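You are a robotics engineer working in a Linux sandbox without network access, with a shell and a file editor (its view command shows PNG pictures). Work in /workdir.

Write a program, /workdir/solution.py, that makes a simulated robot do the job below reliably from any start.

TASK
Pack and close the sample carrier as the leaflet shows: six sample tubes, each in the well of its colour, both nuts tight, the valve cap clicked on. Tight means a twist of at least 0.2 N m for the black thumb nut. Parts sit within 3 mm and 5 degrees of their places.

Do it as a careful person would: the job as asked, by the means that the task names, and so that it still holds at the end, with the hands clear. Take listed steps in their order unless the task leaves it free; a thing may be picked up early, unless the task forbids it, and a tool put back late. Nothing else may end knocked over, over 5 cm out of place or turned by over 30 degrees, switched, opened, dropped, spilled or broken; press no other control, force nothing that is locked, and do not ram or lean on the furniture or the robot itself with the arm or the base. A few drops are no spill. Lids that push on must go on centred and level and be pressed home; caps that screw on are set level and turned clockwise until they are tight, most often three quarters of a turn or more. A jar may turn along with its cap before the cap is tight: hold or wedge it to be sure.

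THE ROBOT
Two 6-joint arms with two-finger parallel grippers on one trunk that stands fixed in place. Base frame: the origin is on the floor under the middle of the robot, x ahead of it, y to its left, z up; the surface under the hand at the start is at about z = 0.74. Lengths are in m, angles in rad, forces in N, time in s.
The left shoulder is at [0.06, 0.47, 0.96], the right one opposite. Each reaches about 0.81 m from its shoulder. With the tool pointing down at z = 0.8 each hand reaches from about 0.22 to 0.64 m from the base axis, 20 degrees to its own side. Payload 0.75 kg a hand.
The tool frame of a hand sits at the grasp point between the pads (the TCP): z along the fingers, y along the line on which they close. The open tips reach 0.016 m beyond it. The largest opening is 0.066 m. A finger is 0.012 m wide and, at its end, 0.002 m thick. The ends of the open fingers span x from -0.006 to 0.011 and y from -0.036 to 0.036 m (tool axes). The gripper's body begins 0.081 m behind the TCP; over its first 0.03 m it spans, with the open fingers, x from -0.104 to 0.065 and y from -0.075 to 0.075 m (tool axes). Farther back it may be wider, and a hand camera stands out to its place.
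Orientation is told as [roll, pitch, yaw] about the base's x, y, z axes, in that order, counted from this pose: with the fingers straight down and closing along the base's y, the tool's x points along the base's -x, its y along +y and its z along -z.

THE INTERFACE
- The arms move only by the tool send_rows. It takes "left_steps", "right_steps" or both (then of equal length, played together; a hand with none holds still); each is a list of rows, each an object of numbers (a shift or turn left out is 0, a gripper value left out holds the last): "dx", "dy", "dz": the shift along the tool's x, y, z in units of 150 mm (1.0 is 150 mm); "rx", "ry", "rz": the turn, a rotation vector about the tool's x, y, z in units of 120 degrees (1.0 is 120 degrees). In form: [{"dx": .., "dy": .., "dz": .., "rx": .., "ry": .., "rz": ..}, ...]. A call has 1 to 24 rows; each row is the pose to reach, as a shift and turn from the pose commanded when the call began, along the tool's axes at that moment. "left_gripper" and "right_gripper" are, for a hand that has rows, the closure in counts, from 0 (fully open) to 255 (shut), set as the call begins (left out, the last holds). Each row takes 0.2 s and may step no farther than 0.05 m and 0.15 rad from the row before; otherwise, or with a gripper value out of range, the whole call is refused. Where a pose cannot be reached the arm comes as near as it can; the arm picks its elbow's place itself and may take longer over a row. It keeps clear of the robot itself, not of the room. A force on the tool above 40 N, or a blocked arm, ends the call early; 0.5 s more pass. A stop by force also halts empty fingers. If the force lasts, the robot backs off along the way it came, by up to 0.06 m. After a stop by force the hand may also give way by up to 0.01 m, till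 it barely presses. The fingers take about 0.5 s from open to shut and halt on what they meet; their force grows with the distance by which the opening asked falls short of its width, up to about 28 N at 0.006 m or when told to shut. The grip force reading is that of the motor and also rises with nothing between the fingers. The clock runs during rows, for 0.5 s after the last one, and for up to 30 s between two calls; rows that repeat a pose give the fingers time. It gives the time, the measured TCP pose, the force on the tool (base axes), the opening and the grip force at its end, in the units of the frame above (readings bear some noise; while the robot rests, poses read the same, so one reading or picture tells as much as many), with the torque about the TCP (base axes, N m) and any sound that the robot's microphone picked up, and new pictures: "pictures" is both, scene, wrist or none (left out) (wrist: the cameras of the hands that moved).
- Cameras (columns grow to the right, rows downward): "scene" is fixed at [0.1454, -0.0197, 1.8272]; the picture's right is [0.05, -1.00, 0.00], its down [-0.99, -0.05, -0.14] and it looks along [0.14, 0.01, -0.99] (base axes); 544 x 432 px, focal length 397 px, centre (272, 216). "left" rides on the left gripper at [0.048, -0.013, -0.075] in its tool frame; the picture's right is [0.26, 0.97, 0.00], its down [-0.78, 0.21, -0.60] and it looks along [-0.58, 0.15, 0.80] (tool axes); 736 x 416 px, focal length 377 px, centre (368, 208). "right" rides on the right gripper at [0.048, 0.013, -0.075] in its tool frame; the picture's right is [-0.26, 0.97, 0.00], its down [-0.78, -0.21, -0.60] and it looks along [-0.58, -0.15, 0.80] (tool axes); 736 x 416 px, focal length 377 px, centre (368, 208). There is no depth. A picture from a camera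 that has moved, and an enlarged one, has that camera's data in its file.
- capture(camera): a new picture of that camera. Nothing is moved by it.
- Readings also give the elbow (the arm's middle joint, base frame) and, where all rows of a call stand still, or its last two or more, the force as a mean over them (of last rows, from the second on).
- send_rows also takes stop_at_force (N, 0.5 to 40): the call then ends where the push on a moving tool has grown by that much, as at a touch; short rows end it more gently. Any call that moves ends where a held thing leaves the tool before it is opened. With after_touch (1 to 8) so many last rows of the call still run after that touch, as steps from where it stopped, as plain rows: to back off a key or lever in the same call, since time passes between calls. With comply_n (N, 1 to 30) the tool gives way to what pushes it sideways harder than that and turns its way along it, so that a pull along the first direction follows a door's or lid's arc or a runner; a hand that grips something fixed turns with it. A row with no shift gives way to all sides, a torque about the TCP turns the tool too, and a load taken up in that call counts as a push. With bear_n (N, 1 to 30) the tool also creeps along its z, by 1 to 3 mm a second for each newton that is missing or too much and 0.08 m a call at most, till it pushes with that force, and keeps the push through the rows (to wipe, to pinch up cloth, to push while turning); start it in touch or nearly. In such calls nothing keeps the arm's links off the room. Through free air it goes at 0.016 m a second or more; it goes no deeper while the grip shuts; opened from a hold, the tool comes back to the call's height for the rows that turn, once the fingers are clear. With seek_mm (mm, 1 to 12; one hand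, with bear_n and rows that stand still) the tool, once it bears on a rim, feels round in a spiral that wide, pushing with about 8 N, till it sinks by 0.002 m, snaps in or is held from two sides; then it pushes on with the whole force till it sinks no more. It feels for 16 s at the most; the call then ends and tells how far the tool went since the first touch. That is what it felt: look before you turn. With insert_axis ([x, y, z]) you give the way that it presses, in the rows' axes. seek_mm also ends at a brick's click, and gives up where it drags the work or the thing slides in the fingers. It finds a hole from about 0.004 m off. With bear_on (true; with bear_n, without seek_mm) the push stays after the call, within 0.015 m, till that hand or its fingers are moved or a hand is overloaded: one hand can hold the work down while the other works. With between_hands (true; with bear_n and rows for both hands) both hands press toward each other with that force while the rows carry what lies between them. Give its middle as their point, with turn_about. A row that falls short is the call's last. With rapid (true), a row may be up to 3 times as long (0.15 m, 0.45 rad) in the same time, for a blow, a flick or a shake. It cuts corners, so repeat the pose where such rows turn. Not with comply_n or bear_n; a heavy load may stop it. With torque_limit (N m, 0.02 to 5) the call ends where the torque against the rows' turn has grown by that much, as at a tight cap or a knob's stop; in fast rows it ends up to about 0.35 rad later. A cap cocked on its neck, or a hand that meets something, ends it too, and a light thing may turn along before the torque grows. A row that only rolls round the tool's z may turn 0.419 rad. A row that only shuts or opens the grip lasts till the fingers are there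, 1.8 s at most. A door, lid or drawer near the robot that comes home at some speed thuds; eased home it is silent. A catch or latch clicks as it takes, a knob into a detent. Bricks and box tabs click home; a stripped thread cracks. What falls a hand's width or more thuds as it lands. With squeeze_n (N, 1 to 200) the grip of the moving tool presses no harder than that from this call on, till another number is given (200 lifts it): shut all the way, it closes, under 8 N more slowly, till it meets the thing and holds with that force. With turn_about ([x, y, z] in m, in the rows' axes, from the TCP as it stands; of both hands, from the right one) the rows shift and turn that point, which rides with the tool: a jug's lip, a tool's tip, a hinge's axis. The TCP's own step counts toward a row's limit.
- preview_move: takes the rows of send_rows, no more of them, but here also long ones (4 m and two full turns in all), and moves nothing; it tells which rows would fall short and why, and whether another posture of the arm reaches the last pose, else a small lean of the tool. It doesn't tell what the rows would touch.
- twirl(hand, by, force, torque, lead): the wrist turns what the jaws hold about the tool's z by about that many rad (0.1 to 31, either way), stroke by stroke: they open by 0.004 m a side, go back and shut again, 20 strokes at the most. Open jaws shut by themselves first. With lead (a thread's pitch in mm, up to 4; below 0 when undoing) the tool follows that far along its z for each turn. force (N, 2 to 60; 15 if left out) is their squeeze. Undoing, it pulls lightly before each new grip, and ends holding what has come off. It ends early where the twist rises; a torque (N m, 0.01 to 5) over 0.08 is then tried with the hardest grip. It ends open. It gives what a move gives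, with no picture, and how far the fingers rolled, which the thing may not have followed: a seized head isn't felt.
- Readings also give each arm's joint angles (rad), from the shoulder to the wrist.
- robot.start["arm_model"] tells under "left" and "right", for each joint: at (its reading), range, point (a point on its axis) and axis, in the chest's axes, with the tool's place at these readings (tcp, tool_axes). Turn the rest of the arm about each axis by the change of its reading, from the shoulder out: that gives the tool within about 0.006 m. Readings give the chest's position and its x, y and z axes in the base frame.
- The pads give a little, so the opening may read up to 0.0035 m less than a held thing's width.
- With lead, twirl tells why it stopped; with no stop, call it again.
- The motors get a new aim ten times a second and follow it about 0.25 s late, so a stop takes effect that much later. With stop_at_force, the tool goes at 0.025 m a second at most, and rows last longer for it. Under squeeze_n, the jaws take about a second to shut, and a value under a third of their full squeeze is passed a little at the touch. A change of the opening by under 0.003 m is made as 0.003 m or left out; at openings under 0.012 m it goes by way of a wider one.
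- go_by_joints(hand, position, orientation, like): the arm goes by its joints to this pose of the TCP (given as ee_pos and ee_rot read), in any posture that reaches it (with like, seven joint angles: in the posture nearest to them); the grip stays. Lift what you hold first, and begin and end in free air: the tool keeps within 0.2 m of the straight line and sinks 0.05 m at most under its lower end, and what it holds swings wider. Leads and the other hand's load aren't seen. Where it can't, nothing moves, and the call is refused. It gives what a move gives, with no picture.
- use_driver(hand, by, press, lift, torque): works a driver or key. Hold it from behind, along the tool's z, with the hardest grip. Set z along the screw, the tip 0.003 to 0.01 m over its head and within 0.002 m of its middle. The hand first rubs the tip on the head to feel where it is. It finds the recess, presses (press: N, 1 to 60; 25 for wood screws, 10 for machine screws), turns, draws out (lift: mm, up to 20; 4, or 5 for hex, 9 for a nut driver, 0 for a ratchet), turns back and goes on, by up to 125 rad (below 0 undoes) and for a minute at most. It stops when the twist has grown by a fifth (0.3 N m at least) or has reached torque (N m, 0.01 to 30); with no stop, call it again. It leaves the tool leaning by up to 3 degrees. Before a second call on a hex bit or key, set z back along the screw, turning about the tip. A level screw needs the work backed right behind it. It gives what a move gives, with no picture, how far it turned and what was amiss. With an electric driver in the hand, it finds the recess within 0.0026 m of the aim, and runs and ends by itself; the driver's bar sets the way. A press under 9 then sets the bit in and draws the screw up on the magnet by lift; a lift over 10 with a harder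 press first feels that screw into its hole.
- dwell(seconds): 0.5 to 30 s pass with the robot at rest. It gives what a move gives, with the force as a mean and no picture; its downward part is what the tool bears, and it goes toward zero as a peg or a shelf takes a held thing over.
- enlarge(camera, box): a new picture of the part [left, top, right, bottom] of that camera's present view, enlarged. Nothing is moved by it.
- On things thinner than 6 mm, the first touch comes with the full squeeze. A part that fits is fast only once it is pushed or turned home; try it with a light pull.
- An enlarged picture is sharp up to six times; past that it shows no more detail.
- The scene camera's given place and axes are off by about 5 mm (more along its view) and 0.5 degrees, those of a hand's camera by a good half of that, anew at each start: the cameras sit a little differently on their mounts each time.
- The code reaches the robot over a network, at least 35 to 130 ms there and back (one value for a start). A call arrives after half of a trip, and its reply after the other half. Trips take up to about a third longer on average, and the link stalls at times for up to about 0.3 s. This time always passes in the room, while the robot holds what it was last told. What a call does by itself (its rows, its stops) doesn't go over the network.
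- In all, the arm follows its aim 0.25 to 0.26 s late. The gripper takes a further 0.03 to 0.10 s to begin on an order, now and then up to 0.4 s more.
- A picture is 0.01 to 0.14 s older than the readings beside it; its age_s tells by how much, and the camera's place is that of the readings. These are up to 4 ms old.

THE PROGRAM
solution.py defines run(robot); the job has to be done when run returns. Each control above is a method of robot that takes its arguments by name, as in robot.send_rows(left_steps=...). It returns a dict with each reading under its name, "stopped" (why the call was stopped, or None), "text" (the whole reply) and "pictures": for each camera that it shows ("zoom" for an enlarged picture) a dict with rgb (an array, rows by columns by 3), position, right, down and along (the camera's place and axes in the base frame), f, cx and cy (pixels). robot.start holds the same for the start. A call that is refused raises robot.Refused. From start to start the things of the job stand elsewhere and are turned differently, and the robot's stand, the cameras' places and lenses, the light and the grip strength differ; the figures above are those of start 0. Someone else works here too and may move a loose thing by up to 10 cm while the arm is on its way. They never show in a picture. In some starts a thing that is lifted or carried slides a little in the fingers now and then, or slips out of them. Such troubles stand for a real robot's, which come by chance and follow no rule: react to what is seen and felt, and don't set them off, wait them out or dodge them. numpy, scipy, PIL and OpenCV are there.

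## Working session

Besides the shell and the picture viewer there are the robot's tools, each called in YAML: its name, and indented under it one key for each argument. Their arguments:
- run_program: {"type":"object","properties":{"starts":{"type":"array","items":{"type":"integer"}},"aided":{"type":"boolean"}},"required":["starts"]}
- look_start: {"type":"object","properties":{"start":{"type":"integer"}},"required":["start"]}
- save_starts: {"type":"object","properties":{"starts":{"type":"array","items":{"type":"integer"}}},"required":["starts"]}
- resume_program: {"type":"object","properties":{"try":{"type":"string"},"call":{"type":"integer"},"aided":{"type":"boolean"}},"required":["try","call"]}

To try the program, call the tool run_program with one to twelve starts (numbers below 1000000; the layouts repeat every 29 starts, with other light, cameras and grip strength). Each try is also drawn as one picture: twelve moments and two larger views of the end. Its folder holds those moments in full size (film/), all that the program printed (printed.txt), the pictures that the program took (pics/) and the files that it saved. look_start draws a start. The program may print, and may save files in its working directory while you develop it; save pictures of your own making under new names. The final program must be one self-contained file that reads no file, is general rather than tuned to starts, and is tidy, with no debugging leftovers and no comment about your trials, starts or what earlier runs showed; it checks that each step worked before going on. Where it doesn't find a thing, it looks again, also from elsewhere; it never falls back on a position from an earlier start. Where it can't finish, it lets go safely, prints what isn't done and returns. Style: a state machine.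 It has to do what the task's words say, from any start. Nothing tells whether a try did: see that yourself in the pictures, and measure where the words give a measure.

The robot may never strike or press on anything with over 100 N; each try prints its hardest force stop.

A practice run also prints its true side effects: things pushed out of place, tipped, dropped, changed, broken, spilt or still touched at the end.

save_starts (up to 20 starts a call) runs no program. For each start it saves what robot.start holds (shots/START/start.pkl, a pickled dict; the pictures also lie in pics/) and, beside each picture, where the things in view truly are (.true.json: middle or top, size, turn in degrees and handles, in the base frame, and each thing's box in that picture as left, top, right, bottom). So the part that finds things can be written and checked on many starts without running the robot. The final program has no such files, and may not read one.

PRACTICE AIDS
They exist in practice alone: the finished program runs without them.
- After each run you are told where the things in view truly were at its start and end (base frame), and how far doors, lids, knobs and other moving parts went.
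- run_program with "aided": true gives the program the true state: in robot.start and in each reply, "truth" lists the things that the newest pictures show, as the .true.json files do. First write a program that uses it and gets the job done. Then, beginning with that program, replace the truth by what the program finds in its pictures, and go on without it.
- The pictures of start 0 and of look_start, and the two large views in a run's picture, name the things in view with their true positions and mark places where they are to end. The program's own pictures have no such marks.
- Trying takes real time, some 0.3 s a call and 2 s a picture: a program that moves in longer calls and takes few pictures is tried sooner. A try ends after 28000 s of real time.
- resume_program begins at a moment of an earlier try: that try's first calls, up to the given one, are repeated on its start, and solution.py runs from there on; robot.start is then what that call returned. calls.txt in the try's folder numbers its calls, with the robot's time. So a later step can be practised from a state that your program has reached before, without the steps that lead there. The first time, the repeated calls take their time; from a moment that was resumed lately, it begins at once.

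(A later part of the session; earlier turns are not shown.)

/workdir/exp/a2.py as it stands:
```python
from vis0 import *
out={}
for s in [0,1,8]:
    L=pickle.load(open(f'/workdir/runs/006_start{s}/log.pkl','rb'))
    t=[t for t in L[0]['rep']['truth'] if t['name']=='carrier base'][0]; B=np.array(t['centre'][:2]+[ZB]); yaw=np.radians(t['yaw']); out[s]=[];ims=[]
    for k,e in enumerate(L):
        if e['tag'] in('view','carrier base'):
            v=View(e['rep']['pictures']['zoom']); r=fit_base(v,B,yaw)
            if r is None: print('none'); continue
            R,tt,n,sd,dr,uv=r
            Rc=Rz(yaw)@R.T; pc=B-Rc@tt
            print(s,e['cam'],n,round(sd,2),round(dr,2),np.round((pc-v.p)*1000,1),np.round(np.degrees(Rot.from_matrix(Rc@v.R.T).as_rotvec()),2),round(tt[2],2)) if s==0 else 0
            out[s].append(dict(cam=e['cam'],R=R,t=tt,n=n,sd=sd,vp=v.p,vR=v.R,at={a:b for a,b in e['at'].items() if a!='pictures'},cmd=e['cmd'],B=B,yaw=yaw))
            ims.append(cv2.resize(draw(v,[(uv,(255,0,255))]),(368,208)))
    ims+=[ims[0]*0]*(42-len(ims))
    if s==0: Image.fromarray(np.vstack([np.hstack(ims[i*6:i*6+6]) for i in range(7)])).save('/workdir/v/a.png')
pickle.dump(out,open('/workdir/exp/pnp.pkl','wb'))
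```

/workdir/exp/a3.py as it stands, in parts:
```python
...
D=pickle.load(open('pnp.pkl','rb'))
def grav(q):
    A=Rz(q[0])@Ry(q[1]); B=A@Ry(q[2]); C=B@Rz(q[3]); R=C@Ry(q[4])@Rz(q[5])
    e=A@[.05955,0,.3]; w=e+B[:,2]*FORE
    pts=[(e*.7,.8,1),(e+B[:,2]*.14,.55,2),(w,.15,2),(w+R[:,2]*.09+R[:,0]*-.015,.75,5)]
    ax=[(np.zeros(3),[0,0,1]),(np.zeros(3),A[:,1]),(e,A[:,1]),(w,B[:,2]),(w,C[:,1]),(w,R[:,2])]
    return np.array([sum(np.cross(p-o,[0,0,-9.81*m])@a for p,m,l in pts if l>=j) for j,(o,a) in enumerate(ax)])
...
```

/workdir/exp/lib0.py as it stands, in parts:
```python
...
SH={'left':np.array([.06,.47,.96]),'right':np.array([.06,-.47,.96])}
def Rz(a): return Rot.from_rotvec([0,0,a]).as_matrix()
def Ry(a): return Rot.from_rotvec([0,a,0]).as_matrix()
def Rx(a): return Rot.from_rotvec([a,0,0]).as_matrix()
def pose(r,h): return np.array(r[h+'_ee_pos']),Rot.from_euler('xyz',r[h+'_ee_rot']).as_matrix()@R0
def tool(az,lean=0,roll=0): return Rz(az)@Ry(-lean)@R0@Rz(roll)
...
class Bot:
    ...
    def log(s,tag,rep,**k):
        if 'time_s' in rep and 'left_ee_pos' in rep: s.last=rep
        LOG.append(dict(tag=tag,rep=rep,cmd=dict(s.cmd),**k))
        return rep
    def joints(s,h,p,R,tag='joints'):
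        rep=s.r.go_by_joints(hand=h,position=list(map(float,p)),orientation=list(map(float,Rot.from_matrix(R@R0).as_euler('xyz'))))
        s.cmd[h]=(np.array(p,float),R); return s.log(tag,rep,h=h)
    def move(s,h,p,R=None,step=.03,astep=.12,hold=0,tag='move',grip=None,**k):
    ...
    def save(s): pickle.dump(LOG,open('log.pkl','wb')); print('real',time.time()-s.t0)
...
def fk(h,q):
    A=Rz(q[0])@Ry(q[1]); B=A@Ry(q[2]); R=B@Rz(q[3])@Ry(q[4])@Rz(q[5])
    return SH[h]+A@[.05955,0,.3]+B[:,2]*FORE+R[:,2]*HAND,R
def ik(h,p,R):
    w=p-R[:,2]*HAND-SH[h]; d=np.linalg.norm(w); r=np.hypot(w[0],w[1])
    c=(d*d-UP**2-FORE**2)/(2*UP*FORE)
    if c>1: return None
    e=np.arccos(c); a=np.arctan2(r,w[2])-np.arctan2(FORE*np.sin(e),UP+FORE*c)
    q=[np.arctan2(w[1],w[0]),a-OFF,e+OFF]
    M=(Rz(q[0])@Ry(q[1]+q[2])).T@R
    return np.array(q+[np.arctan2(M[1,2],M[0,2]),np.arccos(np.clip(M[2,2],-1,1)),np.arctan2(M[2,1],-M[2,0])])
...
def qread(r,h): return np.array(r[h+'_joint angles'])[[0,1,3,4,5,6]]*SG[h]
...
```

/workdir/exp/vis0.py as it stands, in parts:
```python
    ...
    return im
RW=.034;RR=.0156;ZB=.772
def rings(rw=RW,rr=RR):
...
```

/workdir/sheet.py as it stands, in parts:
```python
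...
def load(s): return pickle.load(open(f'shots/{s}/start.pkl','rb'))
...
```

```bash
cd /workdir/exp; sed -i 's/^RW=.034;RR=.0156/RW=.035;RR=.01604/' vis0.py; python3 a2.py | head -1; cat > a4.py <<'E'
from a3 import *
np.set_printoptions(precision=2,suppress=True,linewidth=200)
L=pickle.load(open('/workdir/runs/005_start2/log.pkl','rb'))
d=[];st=np.radians(.1)
for e in L[1:50]:
    r=e['rep']; q=qread(r,'left'); qs=np.round(q/st)*st
    d.append(np.r_[(fk('left',qs)[0]-pose(r,'left')[0])*1000,(q-qs)*1000])
d=np.array(d);print(d.mean(0),d.std(0))
for s in D:
  for h in ['left','right']:
    O=[o for o in D[s] if o['cam']==h and o['n']>150]
    for o in O:
        p,R=pose(o['at'],h); o['q']=ik(h,p,R); o['g']=grav(o['q']); o['mp']=R.T@(o['vp']-p); o['mR']=R.T@o['vR']; o['e']=o['q']-ik(h,*o['cmd'][h])
    mp=np.mean([o['mp'] for o in O],0); mR=Rot.from_matrix([o['mR'] for o in O]).mean().as_matrix()
    for o in O: # joints from the camera pose (more digits)
        R=o['vR']@mR.T; o['q2']=ik(h,o['vp']-R@mp,R); o['q3']=np.round(qread(o['at'],h)/st)*st
    for key,extra in [('q',0),('q2',0),('q3',0),('q2',1),('q2',2),('q2',3)]:
        def res(x,full=False):
            r=[]
            for o in O:
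                q=o[key]+x[:6]+(extra==2)*x[12:18]*o['g']
                p,R=fk(h,q)
                if extra==1:
                    A=Rz(q[0])@Ry(q[1]); p=p+A@[x[6],x[7],x[8]]+(A@Ry(q[2]))[:,2]*x[9]
                if extra==3:
                    p=p+Rz(q[0])@x[6:9]
                Rc=R@mR@Rot.from_rotvec(x[18:21]).as_matrix(); pc=p+R@(mp+x[21:24])
                Bp=pc+Rc@o['t']*(1+x[28]); BR=Rc@o['R']
                r.append(np.r_[(Bp-o['B']-x[24:27])*1000,np.degrees(Rot.from_matrix(BR@Rz(o['yaw']+x[27]).T).as_rotvec())*5])
            r=np.array(r)
            if full: return r
            return np.r_[r.ravel(),x[:6]/.05*.3,x[6:12]/.005*.3,x[12:18]/.02*.3,x[18:21]/.006*.3,x[21:24]/.003*.3,x[24:26]/.0005*.3,x[26]/.003*.3,x[27]/.005*.3,x[28]*1000]
        x=least_squares(res,np.zeros(29),x_scale=.01).x; r=res(x,True); r[:,3:]/=5
        print(s,h,key,extra,'rms',r.std(0),'off',np.degrees(x[:6]),x[6:10]*1000 if extra in(1,3) else np.degrees(x[12:18]) if extra else '','cam',x[21:24]*1000,'B',x[24:27]*1000,round(x[28],4))
E
python3 a4.py | head -26
```

```text
0 scene 272 0.17 -0.01 [ -8.3   9.  -10.2] [-0.04  0.16 -0.43] 1.08
[-0.02  0.07  0.01  0.04 -0.07  0.01 -0.09 -0.01  0.03] [0.22 0.29 0.3  0.3  0.25 0.3  0.31 0.3  0.38]
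0 left q 0 rms [0.2  0.2  0.16 0.05 0.05 0.04] off [-0.54  0.    0.06  0.5  -1.46  0.91]  cam [-2.9   0.57  1.71] B [ 2.22 -2.17  0.64] -0.0001
0 left q2 0 rms [0.18 0.15 0.14 0.04 0.05 0.03] off [-0.54 -0.06  0.07  0.52 -1.42  0.89]  cam [-2.76  0.52  1.52] B [ 1.96 -1.93  1.24] -0.0001
0 left q3 0 rms [0.34 0.3  0.36 0.05 0.06 0.05] off [-0.54  0.06  0.02  0.5  -1.45  0.84]  cam [-2.9   0.49  2.03] B [ 2.33 -2.28  0.14] -0.0002
0 left q2 1 rms [0.18 0.15 0.21 0.04 0.05 0.03] off [-0.54  0.01 -0.02  0.52 -1.4   0.88] [-0.16  0.05 -0.9  -1.16] cam [-2.64  0.43  0.09] B [ 0.87 -0.88  2.17] -0.0002
0 left q2 2 rms [0.19 0.16 0.14 0.03 0.03 0.03] off [-0.54 -0.14  0.23  0.52 -1.47  0.91] [ 0.    0.01 -0.02  0.31  0.18 -0.24] cam [-2.72  0.57  2.39] B [ 1.78 -1.74  0.15] -0.0001
0 left q2 3 rms [0.19 0.18 0.14 0.04 0.05 0.03] off [-0.56  0.08 -0.1   0.52 -1.39  0.89] [-1.86  0.2  -1.37 -0.  ] cam [-2.62  0.5   0.58] B [ 0.96 -0.96  0.49] -0.0
0 right q 0 rms [0.14 0.18 0.18 0.04 0.03 0.04] off [ 0.17 -0.15  0.55 -0.62 -0.75  1.32]  cam [-1.04  0.73  1.73] B [-0.19 -0.54  0.41] -0.0
0 right q2 0 rms [0.2  0.2  0.21 0.04 0.03 0.05] off [ 0.19 -0.09  0.53 -0.65 -0.82  1.28]  cam [-0.93  0.46  1.62] B [-0.14 -0.49 -0.01] -0.0
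0 right q3 0 rms [0.3  0.31 0.43 0.05 0.04 0.04] off [ 0.25 -0.04  0.47 -0.67 -0.78  1.62]  cam [-1.26  0.58  2.06] B [ 0.08 -0.06 -0.3 ] -0.0001
0 right q2 1 rms [0.22 0.18 0.19 0.04 0.03 0.05] off [-0.02 -0.01  0.46 -0.66 -0.82  1.25] [-0.29  2.27 -0.07  0.4 ] cam [-0.85  0.69  1.87] B [ 0.01 -0.2  -0.59] 0.0
0 right q2 2 rms [0.21 0.18 0.2  0.04 0.03 0.05] off [ 0.19  0.03 -0.19 -0.66 -0.84  1.29] [-0.   -0.01  0.18 -0.11  0.13 -0.52] cam [-0.94  0.52  1.36] B [-0.06 -0.37  0.19] -0.0
0 right q2 3 rms [0.21 0.18 0.2  0.04 0.03 0.05] off [-0.01 -0.07  0.52 -0.66 -0.82  1.24] [ 0.27  2.17  0.26 -0.  ] cam [-0.83  0.68  1.82] B [-0.02 -0.25 -0.1 ] 0.0
1 left q 0 rms [0.39 0.39 0.45 0.07 0.08 0.05] off [ 1.2   0.07 -0.16 -1.3   3.3   3.26]  cam [-1.19 -4.16 -2.54] B [-4.45  3.8   1.29] 0.0003
1 left q2 0 rms [0.47 0.43 0.46 0.09 0.07 0.05] off [ 1.22  0.14 -0.17 -1.34  3.26  3.24]  cam [-1.28 -4.31 -2.13] B [-4.21  3.55  0.36] 0.0004
1 left q3 0 rms [0.51 0.47 0.53 0.08 0.08 0.06] off [ 1.21  0.03 -0.09 -1.3   3.29  3.23]  cam [-1.2  -4.09 -2.42] B [-4.62  3.98  1.26] 0.0002
1 left q2 1 rms [0.46 0.48 0.48 0.08 0.07 0.05] off [ 1.03  0.05 -0.   -1.35  3.19  3.2 ] [0.2  1.69 0.85 2.59] cam [-1.6  -4.05 -0.2 ] B [-2.21  1.67 -1.73] 0.0005
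1 left q2 2 rms [0.54 0.39 0.35 0.08 0.07 0.05] off [ 1.23  0.58 -0.11 -1.34  3.23  3.21] [-0.   -0.04 -0.05  0.23 -0.19  0.5 ] cam [-1.36 -4.4  -1.38] B [-3.8   3.13 -1.28] 0.0002
1 left q2 3 rms [0.55 0.43 0.4  0.07 0.07 0.05] off [ 1.05 -0.17  0.24 -1.35  3.18  3.2 ] [ 4.26  1.58  0.62 -0.  ] cam [-1.63 -4.04 -0.33] B [-1.99  1.45 -0.22] 0.0002
1 right q 0 rms [0.16 0.11 0.22 0.05 0.04 0.05] off [ 0.01  0.1   0.02 -0.41  0.4   3.49]  cam [ 0.63  1.25 -6.74] B [-0.3  -0.48 -0.18] -0.0001
1 right q2 0 rms [0.11 0.13 0.15 0.03 0.03 0.03] off [ 0.    0.14  0.03 -0.4   0.35  3.53]  cam [ 0.64  1.45 -6.68] B [-0.26 -0.39 -0.68] 0.0
1 right q3 0 rms [0.22 0.3  0.39 0.04 0.03 0.05] off [ 0.01  0.1  -0.   -0.33  0.41  3.63]  cam [ 0.86  1.36 -6.62] B [-0.43 -0.61 -0.15] -0.0001
1 right q2 1 rms [0.11 0.12 0.15 0.03 0.02 0.03] off [-0.03  0.11  0.08 -0.4   0.34  3.53] [0.03 0.4  0.06 0.45] cam [ 0.67  1.44 -6.5 ] B [-0.06 -0.1  -0.84] 0.0
1 right q2 2 rms [0.13 0.12 0.13 0.03 0.02 0.02] off [ 0.    0.28 -0.46 -0.41  0.29  3.54] [-0.   -0.01  0.13  0.23  0.29 -0.57] cam [ 0.67  1.44 -6.04] B [-0.16 -0.25 -1.61] -0.0
1 right q2 3 rms [0.11 0.12 0.14 0.03 0.02 0.03] off [-0.02  0.08  0.11 -0.4   0.34  3.53] [0.75 0.32 0.53 0.  ] cam [ 0.71  1.43 -6.5 ] B [-0.   -0.02 -0.19] 0.0
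8 left q 0 rms [0.23 0.19 0.27 0.07 0.05 0.04] off [ 0.42 -0.02 -0.1  -0.81  0.61 -1.1 ]  cam [ 2.68  0.47 -1.37] B [-0.61  0.57  0.99] 0.0001
```

```bash
cd /workdir/exp; cat > a5.py <<'E'
from a3 import *
np.set_printoptions(precision=2,suppress=True,linewidth=220)
for s in D:
  for h in ['left','right']:
    O=[o for o in D[s] if o['cam']==h and o['n']>150]
    for o in O:
        p,R=pose(o['at'],h); o['q']=ik(h,p,R); o['g']=grav(o['q']); o['mp']=R.T@(o['vp']-p); o['mR']=R.T@o['vR']; o['e']=o['q']-ik(h,*o['cmd'][h])
    mp=np.mean([o['mp'] for o in O],0); mR=Rot.from_matrix([o['mR'] for o in O]).mean().as_matrix()
    for o in O:
        R=o['vR']@mR.T; o['q2']=ik(h,o['vp']-R@mp,R)
    for extra in [1,2,3]:
        def res(x,full=False):
            r=[]
            for o in O:
                q=o['q2']+x[:6]
                p,R=fk(h,q); L5=R@Rz(-q[5])
                if extra in(1,2): p=p+L5@[x[6],x[7],0]
                if extra==2: R=L5@Rx(x[8]*10)@Rz(q[5])
                if extra==3:
                    p,R=fk(h,o['q2']+x[:6]*[1,1,1,0,0,0]); R=fk(h,q)[1]; p=p+(R[:,2]-fk(h,o['q2']+x[:6]*[1,1,1,0,0,0])[1][:,2])*x[9]*100
                Rc=R@mR@Rot.from_rotvec(x[18:21]).as_matrix(); pc=p+R@(mp+x[21:24])
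                Bp=pc+Rc@o['t']*(1+x[28]); BR=Rc@o['R']
                r.append(np.r_[(Bp-o['B']-x[24:27])*1000,np.degrees(Rot.from_matrix(BR@Rz(o['yaw']+x[27]).T).as_rotvec())*5])
            r=np.array(r)
            if full: return r
            return np.r_[r.ravel(),x[:6]/.05*.2,x[6:12]/.01*.2,x[12:18]/.02*.2,x[18:21]/.006*.2,x[21:24]/.003*.2,x[24:26]/.0005*.2,x[26]/.003*.2,x[27]/.005*.2,x[28]*1000]
        x=least_squares(res,np.zeros(29),x_scale=.01).x; r=res(x,True); r[:,3:]/=5
        print(s,h,extra,'rms',r.std(0),'off',np.degrees(x[:6]),x[6:10]*1000,'cam',np.degrees(x[18:21]),x[21:24]*1000,'B',x[24:27]*1000,round(np.degrees(x[27]),2))
E
python3 a5.py
```

```text
0 left 1 rms [0.18 0.13 0.12 0.04 0.05 0.03] off [-0.54  0.07 -0.05  0.52 -1.43  0.89] [ 0.75 -0.04  0.   -0.  ] cam [0.   0.04 0.05] [-2.75  0.47  0.99] B [ 1.82 -1.79  1.24] 0.11
0 left 2 rms [0.18 0.14 0.12 0.04 0.05 0.03] off [-0.53  0.07 -0.05  0.52 -1.43  0.89] [ 0.75 -0.04 -0.01 -0.  ] cam [0.   0.03 0.05] [-2.76  0.47  0.99] B [ 1.82 -1.79  1.23] 0.11
0 left 3 rms [0.18 0.14 0.12 0.04 0.05 0.03] off [-0.52  0.03 -0.02  0.52 -1.42  0.89] [ 0.    0.   -0.    1.82] cam [0.   0.03 0.04] [-2.78  0.47  1.21] B [ 1.93 -1.91  1.22] 0.11
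0 right 1 rms [0.2  0.18 0.16 0.03 0.03 0.05] off [ 0.1  -0.07  0.52 -0.68 -0.83  1.25] [ 0.09  1.14 -0.   -0.  ] cam [0.08 0.24 0.19] [-0.85  0.44  1.65] B [-0.22 -0.58 -0.27] 0.59
0 right 2 rms [0.19 0.17 0.16 0.03 0.03 0.05] off [ 0.09 -0.05  0.52 -0.56 -0.84  1.25] [ 0.1   0.97  0.24 -0.  ] cam [0.09 0.26 0.2 ] [-0.86  0.45  1.62] B [-0.22 -0.55 -0.38] 0.53
0 right 3 rms [0.19 0.18 0.17 0.03 0.03 0.05] off [ 0.14 -0.03  0.46 -0.67 -0.81  1.25] [ 0.   -0.   -0.    1.44] cam [0.09 0.23 0.19] [-0.91  0.45  0.99] B [-0.56 -1.09  0.21] 0.63
1 left 1 rms [0.42 0.53 0.37 0.08 0.07 0.05] off [ 1.12 -0.1   0.08 -1.37  3.27  3.22] [-1.15  1.05  0.   -0.  ] cam [0.07 0.09 0.19] [-1.25 -4.19 -1.54] B [-4.15  3.52  0.55] 1.16
1 left 2 rms [0.32 0.32 0.31 0.06 0.05 0.06] off [ 1.1  -0.16  0.04 -1.12  3.35  3.13] [-1.26  0.69  0.52 -0.  ] cam [0.05 0.13 0.21] [-1.21 -4.29 -1.46] B [-4.12  3.49  1.12] 1.14
1 left 3 rms [0.35 0.47 0.4  0.07 0.07 0.05] off [ 1.13 -0.33  0.28 -1.38  3.3   3.21] [-0.    0.    0.    1.51] cam [0.06 0.1  0.19] [-1.32 -4.17 -0.22] B [-3.62  2.98  0.25] 1.19
1 right 1 rms [0.1  0.13 0.14 0.03 0.02 0.03] off [-0.03  0.11  0.05 -0.41  0.37  3.54] [-0.4   0.47 -0.   -0.  ] cam [ 0.23 -0.17 -0.08] [ 0.69  1.47 -6.77] B [-0.17 -0.25 -0.33] 0.02
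1 right 2 rms [0.09 0.12 0.14 0.03 0.02 0.03] off [-0.04  0.12  0.05 -0.36  0.36  3.54] [-0.39  0.39  0.11 -0.  ] cam [ 0.24 -0.16 -0.08] [ 0.69  1.47 -6.78] B [-0.17 -0.25 -0.38] -0.01
1 right 3 rms [0.09 0.12 0.14 0.03 0.02 0.03] off [-0.04  0.11  0.07 -0.42  0.37  3.56] [0.   0.   0.   1.14] cam [ 0.23 -0.17 -0.08] [ 0.7   1.49 -6.63] B [-0.1  -0.15 -0.43] 0.0
8 left 1 rms [0.27 0.28 0.24 0.06 0.05 0.06] off [ 0.34  0.01 -0.06 -0.83  0.54 -1.09] [ 0.16  1.21 -0.   -0.  ] cam [-0.03 -0.17 -0.16] [ 2.9   0.38 -1.44] B [-0.8   0.8   0.58] 0.05
8 left 2 rms [0.26 0.27 0.25 0.06 0.05 0.07] off [ 0.34  0.01 -0.06 -0.81  0.55 -1.09] [0.15 1.17 0.06 0.  ] cam [-0.03 -0.16 -0.16] [ 2.9   0.37 -1.44] B [-0.79  0.79  0.65] 0.05
8 left 3 rms [0.29 0.26 0.27 0.06 0.05 0.06] off [ 0.37 -0.11  0.05 -0.84  0.56 -1.09] [ 0.    0.   -0.    1.23] cam [-0.03 -0.17 -0.16] [ 2.85  0.37 -0.62] B [-0.47  0.45  0.35] 0.09
8 right 1 rms [0.62 0.33 0.3  0.08 0.09 0.14] off [ 0.02 -0.15  0.22 -1.29  1.86 -1.69] [-2.44 -0.63  0.   -0.  ] cam [-0.   -0.05 -0.03] [ 0.19 -2.19  2.85] B [-1.46 -1.73  0.51] -0.69
8 right 2 rms [0.6  0.32 0.32 0.07 0.08 0.13] off [ 0.02 -0.11  0.27 -1.48  1.78 -1.64] [-2.41 -0.26 -0.43  0.  ] cam [-0.03 -0.09 -0.07] [ 0.26 -1.99  2.88] B [-1.47 -1.76 -0.11] -0.67
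8 right 3 rms [0.6  0.37 0.25 0.08 0.09 0.14] off [-0.08  0.04  0.06 -1.31  1.8  -1.67] [ 0.   -0.    0.    1.82] cam [ 0.03 -0.04 -0.03] [ 0.07 -1.96  1.62] B [-2.22 -2.75  0.4 ] -0.79
```

```bash
cd /workdir/exp; cat > a6.py <<'E'
from a3 import *
np.set_printoptions(precision=2,suppress=True,linewidth=220)
def rv(w):
    a=np.linalg.norm(w,axis=-1)[...,None,None]+1e-12; K=np.cross(np.eye(3),w[...,None,:]); return np.eye(3)+np.sin(a)/a*K+(1-np.cos(a))/a**2*K@K
AX=np.array([[0,0,1],[0,1,0],[0,1,0],[0,0,1],[0,1,0],[0,0,1.]]); LK=np.array([[0,0,0],[0,0,0],[.05955,0,.3],[0,0,.2],[0,0,.1],[0,0,.1047]])
def gfk(h,Q,E):
    R=np.tile(np.eye(3),(len(Q),1,1)); p=np.tile(SH[h],(len(Q),1))
    for j in range(6):
        p=p+R@(LK[j]+E[j,3:]); R=R@rv(E[j,:3])@rv(AX[j]*Q[:,j:j+1])
    return p+R[:,:,2]*.095,R
for s in D:
  for h in ['left','right']:
    O=[o for o in D[s] if o['cam']==h and o['n']>150]
    for o in O:
        p,R=pose(o['at'],h); o['q']=ik(h,p,R); o['g']=grav(o['q']); o['mp']=R.T@(o['vp']-p); o['mR']=R.T@o['vR']
    mp=np.mean([o['mp'] for o in O],0); mR=Rot.from_matrix([o['mR'] for o in O]).mean().as_matrix()
    Q=np.array([o['q'] for o in O]);T=np.array([o['t'] for o in O]);RR_=np.array([o['R'] for o in O]);G=np.array([o['g'] for o in O])
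    def fit(idx):
        def res(x,full=False):
            E=np.zeros(36+30); E[idx]=x[16:]; X=E[36:].reshape(5,6)
            q=Q+x[:6]+X[0]*G+X[1]*Q+X[2]*np.sin(Q)+X[3]*np.cos(Q)+X[4]*np.tanh(G/.02)
            p,R=gfk(h,q,E[:36].reshape(6,6))
            Rc=R@mR@rv(x[6:9]); Bp=p+R@(mp+x[9:12])+np.einsum('nij,nj->ni',Rc,T)
            r=np.c_[(Bp-O[0]['B']-x[12:15])*1000,np.degrees(Rot.from_matrix(Rc@RR_@Rz(O[0]['yaw']+x[15]).T).as_rotvec())*4]
            if full: return r
            return np.r_[r.ravel(),x[:6]/.05*.2,x[6:9]/.006*.2,x[9:12]/.003*.2,x[12:15]/.005*.2,x[15]/.005*.2,x[16:]/.03*.2]
        x=least_squares(res,np.zeros(16+len(idx)),x_scale=.01).x
        return res(x,True).std(),x
    nm=[f'j{j+1}{a}' for j in range(6) for a in 'rx ry rz tx ty tz'.split()]+[f'{a}{j+1}' for a in['g','lin','sin','cos','sg'] for j in range(6)]
    b0=fit([])[0]; r=sorted([(round(f[0],3),nm[i],round(f[1][-1]*1000,1)) for i in range(66) for f in [fit([i])]])
    print(s,h,round(b0,3),' '.join(f'{a}:{b}={c}' for a,b,c in r[:5]))
E
python3 a6.py
```

```text
0 left 0.177 0.173:g4=2.0 0.173:j2ty=0.5 0.173:j3ty=0.5 0.173:j4ty=0.5 0.173:lin4=-1.3
0 right 0.158 0.143:j5ty=1.2 0.143:j6ty=1.2 0.147:j1rx=-4.5 0.147:j1ry=-3.5 0.153:g6=25.9
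1 left 0.347 0.24:j1ry=7.5 0.275:j4rx=3.6 0.278:j2rx=-5.4 0.281:j6rx=4.6 0.282:j5rx=3.3
1 right 0.174 0.166:j1rx=-4.2 0.169:j1ry=-2.4 0.169:sin3=2.9 0.17:j4tz=0.9 0.17:j5tz=0.9
8 left 0.227 0.159:j1ry=4.9 0.186:j1rx=-4.1 0.208:j5ty=0.8 0.208:j6ty=0.8 0.213:j2rx=-2.0
8 right 0.133 0.114:j1ry=3.6 0.12:j3rz=1.9 0.121:j1rx=4.0 0.123:j2rx=2.3 0.125:j6rx=-1.7
```

```bash
cd /workdir; cat > exp/e3.py <<'E'
def rows_for(c,poses):
    p0,Ra=c
    return [dict(zip(['dx','dy','dz','rx','ry','rz'],map(float,list(Ra.T@(p-p0)/.15)+list(Rot.from_matrix(Ra.T@R).as_rotvec()/np.radians(120))))) for p,R in poses]
def run(robot):
    b=Bot(robot); rng=np.random.default_rng(2); rec=[]
    W=np.array([.005,.016,.014,.007,.009,.009])
    centres=[(.3,.0,.95,0),(.5,.0,.92,0),(.62,0,.92,.5),(.45,0,.9,0.1)]
    q={}
    for h in SH:
        p=SH[h]+[.3,0,0]; b.joints(h,p,tool(0)); q[h]=ik(h,p,tool(0))
    def send(Q,tag):
        r=robot.send_rows(**{h+'_steps':rows_for(b.cmd[h],[fk(h,x) for x in Q[h]]) for h in SH})
        for h in SH: b.cmd[h]=fk(h,Q[h][-1]); q[h]=Q[h][-1]
        if r['stopped']: print(r['stopped'])
        rec.append((tag,Q,{k:v for k,v in r.items() if k not in('pictures','truth')}))
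    for d,_,z,lean in centres:
        c={}
        for h in SH:
            az=(-.55 if h=='left' else .55) if d>.4 else 0
            c[h]=ik(h,SH[h]*[1,1,0]+[d*np.cos(az),d*np.sin(az),z+.05*(h=='left')],tool(az,lean,rng.uniform(-.5,.5)))
        send({h:[q[h]+(c[h]-q[h])*i/16 for i in range(1,17)] for h in SH},'far')
        for k in range(30):
            n=rng.choice([1,2,3,5]); Q={}
            for h in SH:
                Q[h]=[c[h]+W*rng.uniform(-1.7,1.7,6)]*n
                if k%3==2: Q[h]=Q[h]+[c[h]]
            send(Q,'step')
    pickle.dump(rec,open('rec.pkl','wb'))
    # touch the table with the left hand
    h='left'; p=np.array([.25,.25,.80]); b.joints(h,p,tool(0)); 
    r=b.move(h,p-[0,0,.06],step=.003,stop_at_force=8); print(r['text'])
    for k in range(2):
        r=b.move(h,b.cmd[h][0],hold=3); print(r['left_ee_pos'],r['left_mean force'])
    r=b.move(h,b.cmd[h][0]+[0,0,.05]); print(r['left_ee_pos'],r['left_wrist_force'])
    b.save()
E
cat exp/lib0.py exp/e3.py > solution.py
```

```text
(no output)
```

run_program:
  starts: [0,1]

```text
start 0: the program ran to its end; ended at 170 s after 131 calls; force stops 0; side effects: none; picture: runs/007_start0/film.png
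truly, at the start (base frame, m): carrier base middle [0.45, 0.095, 0.759], turned -89.0 degrees; gasket ring middle [0.308, 0.365, 0.753], turned -83.0 degrees; desiccant cartridge middle [0.57, -0.062, 0.782], turned 62.0 degrees; keeper disc middle [0.29, -0.192, 0.75], turned 50.0 degrees; carrier bell middle [0.505, 0.36, 0.801], turned -104.0 degrees; red sample tube middle [0.64, -0.261, 0.771], turned 172.0 degrees; yellow sample tube middle [0.452, -0.057, 0.771], turned -57.0 degrees; green sample tube middle [0.588, -0.016, 0.771], turned 6.0 degrees; blue sample tube middle [0.323, -0.033, 0.771], turned 40.0 degrees; white sample tube middle [0.589, -0.176, 0.771], turned -116.0 degrees; orange sample tube middle [0.337, 0.066, 0.771], turned -87.0 degrees; black thumb nut middle [0.268, 0.039, 0.747], turned 22.0 degrees; black thumb nut middle [0.569, 0.103, 0.747], turned 38.0 degrees; valve cap middle [0.306, 0.132, 0.748], turned 32.0 degrees; purple sample tube middle [0.459, -0.231, 0.775], turned -61.0 degrees; sample holder middle [0.485, -0.165, 0.749], turned -90.0 degrees
truly, at the end (base frame, m): carrier base middle [0.45, 0.095, 0.759], turned -89.0 degrees; gasket ring middle [0.308, 0.365, 0.753], turned -83.0 degrees; desiccant cartridge middle [0.57, -0.062, 0.782], turned 62.0 degrees; keeper disc middle [0.29, -0.192, 0.75], turned 50.0 degrees; carrier bell middle [0.505, 0.36, 0.801], turned -104.0 degrees; red sample tube middle [0.64, -0.261, 0.771], turned 172.0 degrees; yellow sample tube middle [0.452, -0.057, 0.771], turned -57.0 degrees; green sample tube middle [0.588, -0.016, 0.771], turned 6.0 degrees; blue sample tube middle [0.323, -0.033, 0.771], turned 40.0 degrees; white sample tube middle [0.589, -0.176, 0.771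], turned -116.0 degrees; orange sample tube middle [0.337, 0.066, 0.771], turned -87.0 degrees; black thumb nut middle [0.268, 0.039, 0.747], turned 22.0 degrees; black thumb nut middle [0.569, 0.103, 0.747], turned 38.0 degrees; valve cap middle [0.306, 0.132, 0.748], turned 32.0 degrees; purple sample tube middle [0.459, -0.231, 0.775], turned -61.0 degrees; gasket rest middle [0.308, 0.365, 0.745], turned -83.0 degrees
STOP stopped in row 17 (left hand): the force on the tool changed by as much as was asked; the commanded pose now lies on the row's line, as far along as the tool got
time_s: 166.5
left_ee_pos: [0.25, 0.252, 0.7564]
left_ee_rot: [0.009, 0.004, 0.002]
left_wrist_force: [-1.4, -0.7, -0.6]
left_ft_torque: [-0.03, -0.07, 0.0]
left_finger_gap: 0.0658
left_gripper_force: 0.0
left_joint angles: [0.855, 0.335, 0.0, 2.335, -0.005, 0.478, 0.86]
left_elbow: [0.162, 0.353, 1.224]
right_ee_pos: [0.4382, -0.2375, 0.8892]
right_ee_rot: [0.032, -0.061, 0.063]
right_wrist_force: [-3.1, -1.9, 0.3]
right_ft_torque: [0.0, -0.05, 0.01]
right_finger_gap: 0.0661
right_gripper_force: 0.2
right_joint angles: [0.552, 0.358, 0.0, 1.669, -0.002, 1.049, 0.487]
right_elbow: [0.197, -0.3858, 1.22]
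left joints allow a turn about the tool's z of: [1.047, -1.047]
chest position: [-0.0001, -0.0002, 0.9601]
chest axes: [[1.0, 0.0, 0.0], [0.0, 1.0, 0.0001], [0.0, -0.0001, 1.0]]
stopped in row 17 (left hand): the force on the tool changed by as much as was asked; the commanded pose now lies on the row's line, as far along as the tool got
[0.2497, 0.2525, 0.7565] [-0.4, 0.59, -0.66]
[0.2497, 0.2524, 0.7565] [-0.07, 0.87, -0.22]
[0.247, 0.256, 0.8007] [-1.2, 0.0, -3.1]
real 175.2623028755188

start 1: the program ran to its end; ended at 172 s after 131 calls; force stops 0; side effects: none; picture: runs/007_start1/film.png
truly, at the start (base frame, m): carrier base middle [0.45, 0.09, 0.759], turned -90.0 degrees; gasket ring middle [0.32, 0.332, 0.753], turned -91.0 degrees; desiccant cartridge middle [0.328, 0.009, 0.782], turned -124.0 degrees; keeper disc middle [0.352, -0.314, 0.75], turned -60.0 degrees; carrier bell middle [0.499, 0.374, 0.801], turned -108.0 degrees; red sample tube middle [0.372, -0.204, 0.771], turned -45.0 degrees; yellow sample tube middle [0.592, 0.086, 0.771], turned 78.0 degrees; green sample tube middle [0.58, 0.005, 0.771], turned 167.0 degrees; blue sample tube middle [0.578, -0.057, 0.771], turned -19.0 degrees; white sample tube middle [0.652, -0.137, 0.771], turned -172.0 degrees; orange sample tube middle [0.59, -0.195, 0.771], turned 143.0 degrees; black thumb nut middle [0.304, 0.092, 0.747], turned -165.0 degrees; black thumb nut middle [0.312, 0.455, 0.747], turned -119.0 degrees; valve cap middle [0.233, 0.134, 0.748], turned -162.0 degrees; purple sample tube middle [0.459, -0.231, 0.775], turned -61.0 degrees; gasket rest middle [0.32, 0.332, 0.745], turned -91.0 degrees
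truly, at the end (base frame, m): carrier base middle [0.45, 0.09, 0.759], turned -90.0 degrees; gasket ring middle [0.321, 0.332, 0.753], turned -91.0 degrees; desiccant cartridge middle [0.328, 0.009, 0.782], turned -124.0 degrees; keeper disc middle [0.352, -0.314, 0.75], turned -60.0 degrees; carrier bell middle [0.499, 0.374, 0.801], turned -108.0 degrees; red sample tube middle [0.372, -0.204, 0.771], turned -45.0 degrees; yellow sample tube middle [0.592, 0.086, 0.771], turned 78.0 degrees; green sample tube middle [0.58, 0.005, 0.771], turned 167.0 degrees; blue sample tube middle [0.578, -0.057, 0.771], turned -19.0 degrees; white sample tube middle [0.652, -0.137, 0.771], turned -172.0 degrees; orange sample tube middle [0.59, -0.195, 0.771], turned 143.0 degrees; black thumb nut middle [0.304, 0.092, 0.747], turned -165.0 degrees; black thumb nut middle [0.312, 0.455, 0.747], turned -119.0 degrees; valve cap middle [0.233, 0.134, 0.748], turned -162.0 degrees; gasket rest middle [0.321, 0.332, 0.745], turned -91.0 degrees; purple sample tube middle [0.459, -0.231, 0.775], turned -61.0 degrees
STOP stopped in row 17 (left hand): the force on the tool changed by as much as was asked; the commanded pose now lies on the row's line, as far along as the tool got
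time_s: 168.1
left_ee_pos: [0.2505, 0.2515, 0.7562]
left_ee_rot: [0.002, 0.004, 0.003]
left_wrist_force: [-0.3, 1.2, 3.0]
left_ft_torque: [-0.2, -0.06, 0.04]
left_finger_gap: 0.066
left_gripper_force: 0.0
left_joint angles: [0.853, 0.335, 0.0, 2.337, 0.005, 0.473, 0.85]
left_elbow: [0.162, 0.3529, 1.224]
right_ee_pos: [0.4383, -0.2364, 0.8895]
right_ee_rot: [0.037, -0.065, 0.063]
right_wrist_force: [0.7, -0.4, 0.3]
right_ft_torque: [-0.07, 0.01, -0.05]
right_finger_gap: 0.066
right_gripper_force: 0.1
right_joint angles: [0.552, 0.356, 0.0, 1.669, 0.003, 1.044, 0.485]
right_elbow: [0.197, -0.3861, 1.22]
left joints allow a turn about the tool's z of: [1.222, -1.047]
chest position: [0.0001, 0.0, 0.9601]
chest axes: [[1.0, 0.0, 0.0], [0.0, 1.0, 0.0], [0.0, 0.0, 1.0]]
stopped in row 17 (left hand): the force on the tool changed by as much as was asked; the commanded pose now lies on the row's line, as far along as the tool got
[0.2504, 0.2516, 0.7563] [-0.11, 0.37, 0.56]
[0.2504, 0.2516, 0.7563] [-0.19, 0.5, -0.01]
[0.2472, 0.2547, 0.8004] [-0.9, 0.0, -3.9]
real 176.47611689567566
```

```bash
cd /workdir/exp; cat > a7.py <<'E'
from a3 import *
np.set_printoptions(precision=2,suppress=True,linewidth=220)
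dt=.02
for s in [0,1]:
  rec=pickle.load(open(f'/workdir/runs/007_start{s}/rec.pkl','rb'))
  for h in SH:
    Qm=np.array([ik(h,*pose(r,h)) for _,_,r in rec]); G=np.array([grav(q) for q in Qm])
    if s==0 and h=='left': print([(len(rec[k][1][h]),round(rec[k][2]['time_s']-rec[k-1][2]['time_s'],2)) for k in range(1,14)])
    K=[k for k in range(1,len(rec)) if rec[k][0]=='step']; N=100
    U=np.zeros((len(K),N,6)); M=np.zeros((len(K),N,1))
    for i,k in enumerate(K):
        rows=np.array([rec[k-1][1][h][-1]]+list(rec[k][1][h])); n=len(rows)-1; T=n*.2+.5
        t=np.arange(N)*dt-.06-.1
        U[i]=np.stack([np.interp(t,np.arange(n+1)*.2,rows[:,j]) for j in range(6)],1); M[i,:,0]=t+.1<T
    q0=Qm[np.array(K)-1]; q1=Qm[K]; g=G[K]
    def sim(x):
        c,a,w,wg,tf,tc=x.reshape(6,6); q=q0.copy(); W=w+wg*(abs(g)-abs(g).mean(0)); sag=c+a*g
        for t in range(N):
            e=U[:,t]+sag-q; ec=np.clip(e,-W,W); q=q+M[:,t]*((e-ec)*(1-np.exp(-dt/abs(tf)))+ec*dt*tc)
        return q
    x0=np.array([[0]*6,[0,.003,.003,0,0,0],[.005,.016,.014,.007,.009,.009],[0]*6,[.15]*6,[.08]*6]).ravel(); sg=np.array([.01,.02,.01,.002,.1,.2]).repeat(6)
    r=least_squares(lambda x:np.r_[(sim(x)-q1).ravel()*1000,(x-x0)/sg*.5],x0,x_scale=sg); X=r.x.reshape(6,6)
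    print(s,h,'rms mrad',((sim(r.x)-q1)*1000).std(0),'\n  c',X[0]*1000,'a',X[1]*1000,'w',X[2]*1000,'wg',X[3]*1000,'\n  tf',X[4],'creep',X[5])
    # stiffness from the force readings
    tau=[]
    for (_,_,r),q in zip(rec,Qm):
        p,R=fk(h,q); J=np.array([np.r_[(fk(h,q+e*1e-6)[0]-p)/1e-6,Rot.from_matrix(fk(h,q+e*1e-6)[1]@R.T).as_rotvec()/1e-6] for e in np.eye(6)])
        tau.append(J@np.r_[r[h+'_wrist_force'],r[h+'_ft_torque']])
    tau=np.array(tau); e=np.array([Q[h][-1] for _,Q,_ in rec])+X[0]+X[1]*G-Qm
    print('  kp',np.array([np.polyfit(e[:,j],tau[:,j],1) for j in range(6)]).T.round(2).tolist(),np.array([np.std(tau[:,j]-np.polyval(np.polyfit(e[:,j],tau[:,j],1),e[:,j])) for j in range(6)]))
E
python3 a7.py
```

```text
[(2, 0.9), (5, 1.6), (4, 1.3), (3, 1.2), (2, 0.9), (6, 1.8), (3, 1.1), (1, 0.8), (3, 1.2), (3, 1.2), (5, 1.5), (4, 1.4), (2, 0.9)]
0 left rms mrad [0.84 1.76 3.35 2.2  3.6  2.87] 
  c [ 0.64 -0.14  6.94 -0.18  1.37  1.47] a [  0.     2.86   0.74   4.43   6.61 -18.06] w [ 5.38 13.08  8.2   0.84  4.17  4.56] wg [ 0.    1.55 -4.35  1.26 -4.4  -2.14] 
  tf [0.41 0.13 0.17 0.3  0.08 0.2 ] creep [ 0.03  0.08  0.02 -0.14  1.19  0.33]
  kp [[-33.71, -33.65, -158.01, -4.84, -32.96, -7.98], [-0.04, 0.25, 0.08, -0.01, -0.06, 0.0]] [0.26 0.81 0.95 0.13 0.96 0.04]
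0 right rms mrad [0.75 1.67 2.76 2.41 3.06 2.65] 
  c [-0.29 -0.76 14.73  0.09 -1.91  0.12] a [ -0.     3.06  -1.79 -12.56  15.49  54.67] w [ 6.69 13.19  7.84  3.    0.24  3.97] wg [-0.    1.87 -2.51  4.43  8.48 -1.38] 
  tf [0.22 0.11 0.18 0.2  0.33 0.23] creep [0.06 0.09 0.04 1.11 0.8  0.42]
  kp [[-32.24, -49.48, -165.11, -3.72, -58.8, -7.69], [0.01, 0.29, 0.13, 0.02, -0.02, 0.01]] [0.25 0.8  0.8  0.12 0.84 0.04]
1 left rms mrad [1.04 2.01 3.11 2.27 2.87 2.73] 
  c [ 0.41  1.04 20.44  0.63 -1.07  0.5 ] a [ -0.     2.67  -3.06   8.72  13.5  -90.86] w [ 5.23 12.81  8.25  3.    0.32  5.39] wg [ 0.    1.51 -1.38  0.7  -2.23 -1.54] 
  tf [0.17 0.17 0.06 0.03 0.3  0.1 ] creep [0.17 0.16 0.24 0.58 0.5  0.55]
  kp [[-36.19, -30.0, -154.09, -13.15, -38.98, -7.87], [0.01, 0.27, -0.03, -0.0, -0.07, 0.0]] [0.24 0.71 0.86 0.12 0.9  0.04]
1 right rms mrad [0.82 1.51 2.65 2.28 3.06 2.83] 
  c [ 0.1  -0.5  10.02 -0.48 -0.39  0.47] a [ 0.    3.11 -0.6  -4.54  9.33 31.36] w [ 5.21 12.35  9.29  1.75  6.65  6.98] wg [ 0.    1.6  -0.72  3.87 -3.81  0.47] 
  tf [0.13 0.11 0.04 0.15 0.15 0.01] creep [0.14 0.06 0.18 0.63 2.16 0.96]
  kp [[-23.03, -38.7, -159.51, -11.02, -39.9, -7.97], [0.02, 0.26, 0.0, 0.01, -0.08, 0.0]] [0.28 0.71 0.82 0.11 0.85 0.04]
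```

```bash
cd /workdir/exp; cat > plot.py <<'E'
import numpy as np,cv2
from PIL import Image
def panel(series,w=900,h=230,title='',lines=True):
    im=np.full((h,w,3),255,np.uint8); X=np.concatenate([s[0] for s in series]);Y=np.concatenate([s[1] for s in series])
    f=lambda x,y:(int(40+(x-X.min())/(np.ptp(X)+1e-9)*(w-50)),int(h-15-(y-Y.min())/(np.ptp(Y)+1e-9)*(h-30)))
    cv2.line(im,f(X.min(),0),f(X.max(),0),(200,200,200)); cv2.line(im,f(0,Y.min()),f(0,Y.max()),(200,200,200))
    for (x,y),c in zip(series,[(0,0,255),(255,0,0),(0,150,0),(0,0,0),(200,120,0),(160,0,160)]):
        P=[f(a,b) for a,b in zip(x,y)]
        for p in P: cv2.circle(im,p,2,c,-1)
        if lines: cv2.polylines(im,[np.array(P)],False,c)
    cv2.putText(im,f'{title} x[{X.min():.1f},{X.max():.1f}] y[{Y.min():.1f},{Y.max():.1f}]',(45,12),0,.4,(0,0,0)); return im
def save(ps,n,f='/workdir/v/a.png'): Image.fromarray(np.vstack([np.hstack(ps[i:i+n]) for i in range(0,len(ps),n)])).save(f)
E
cat > a8.py <<'E'
from a3 import *
from plot import *
rec=pickle.load(open(f'/workdir/runs/007_start0/rec.pkl','rb'));h='left'
Qm=np.array([ik(h,*pose(r,h)) for _,_,r in rec]); G=np.array([grav(q) for q in Qm]); C=np.array([Q[h][-1] for _,Q,_ in rec])
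sag=G*np.array([0,2.9,2.8,0,0,0])/1000
K=[k for k in range(1,len(rec)) if rec[k][0]=='step' and np.allclose(rec[k][1][h][0],rec[k][1][h][-1])]
ps=[]
for j in range(6):
    S=[]
    for lo,hi in[(0,31),(31,62),(62,93),(93,130)]:
        k=np.array([x for x in K if lo<=x<hi]); S.append(((C[k,j]+sag[k,j]-Qm[k-1,j])*1000,(Qm[k,j]-Qm[k-1,j])*1000))
    ps.append(panel(S,600,400,f'j{j+1} moved vs asked',False))
save(ps,3)
E
python3 a8.py
```

```text
(no output)
```

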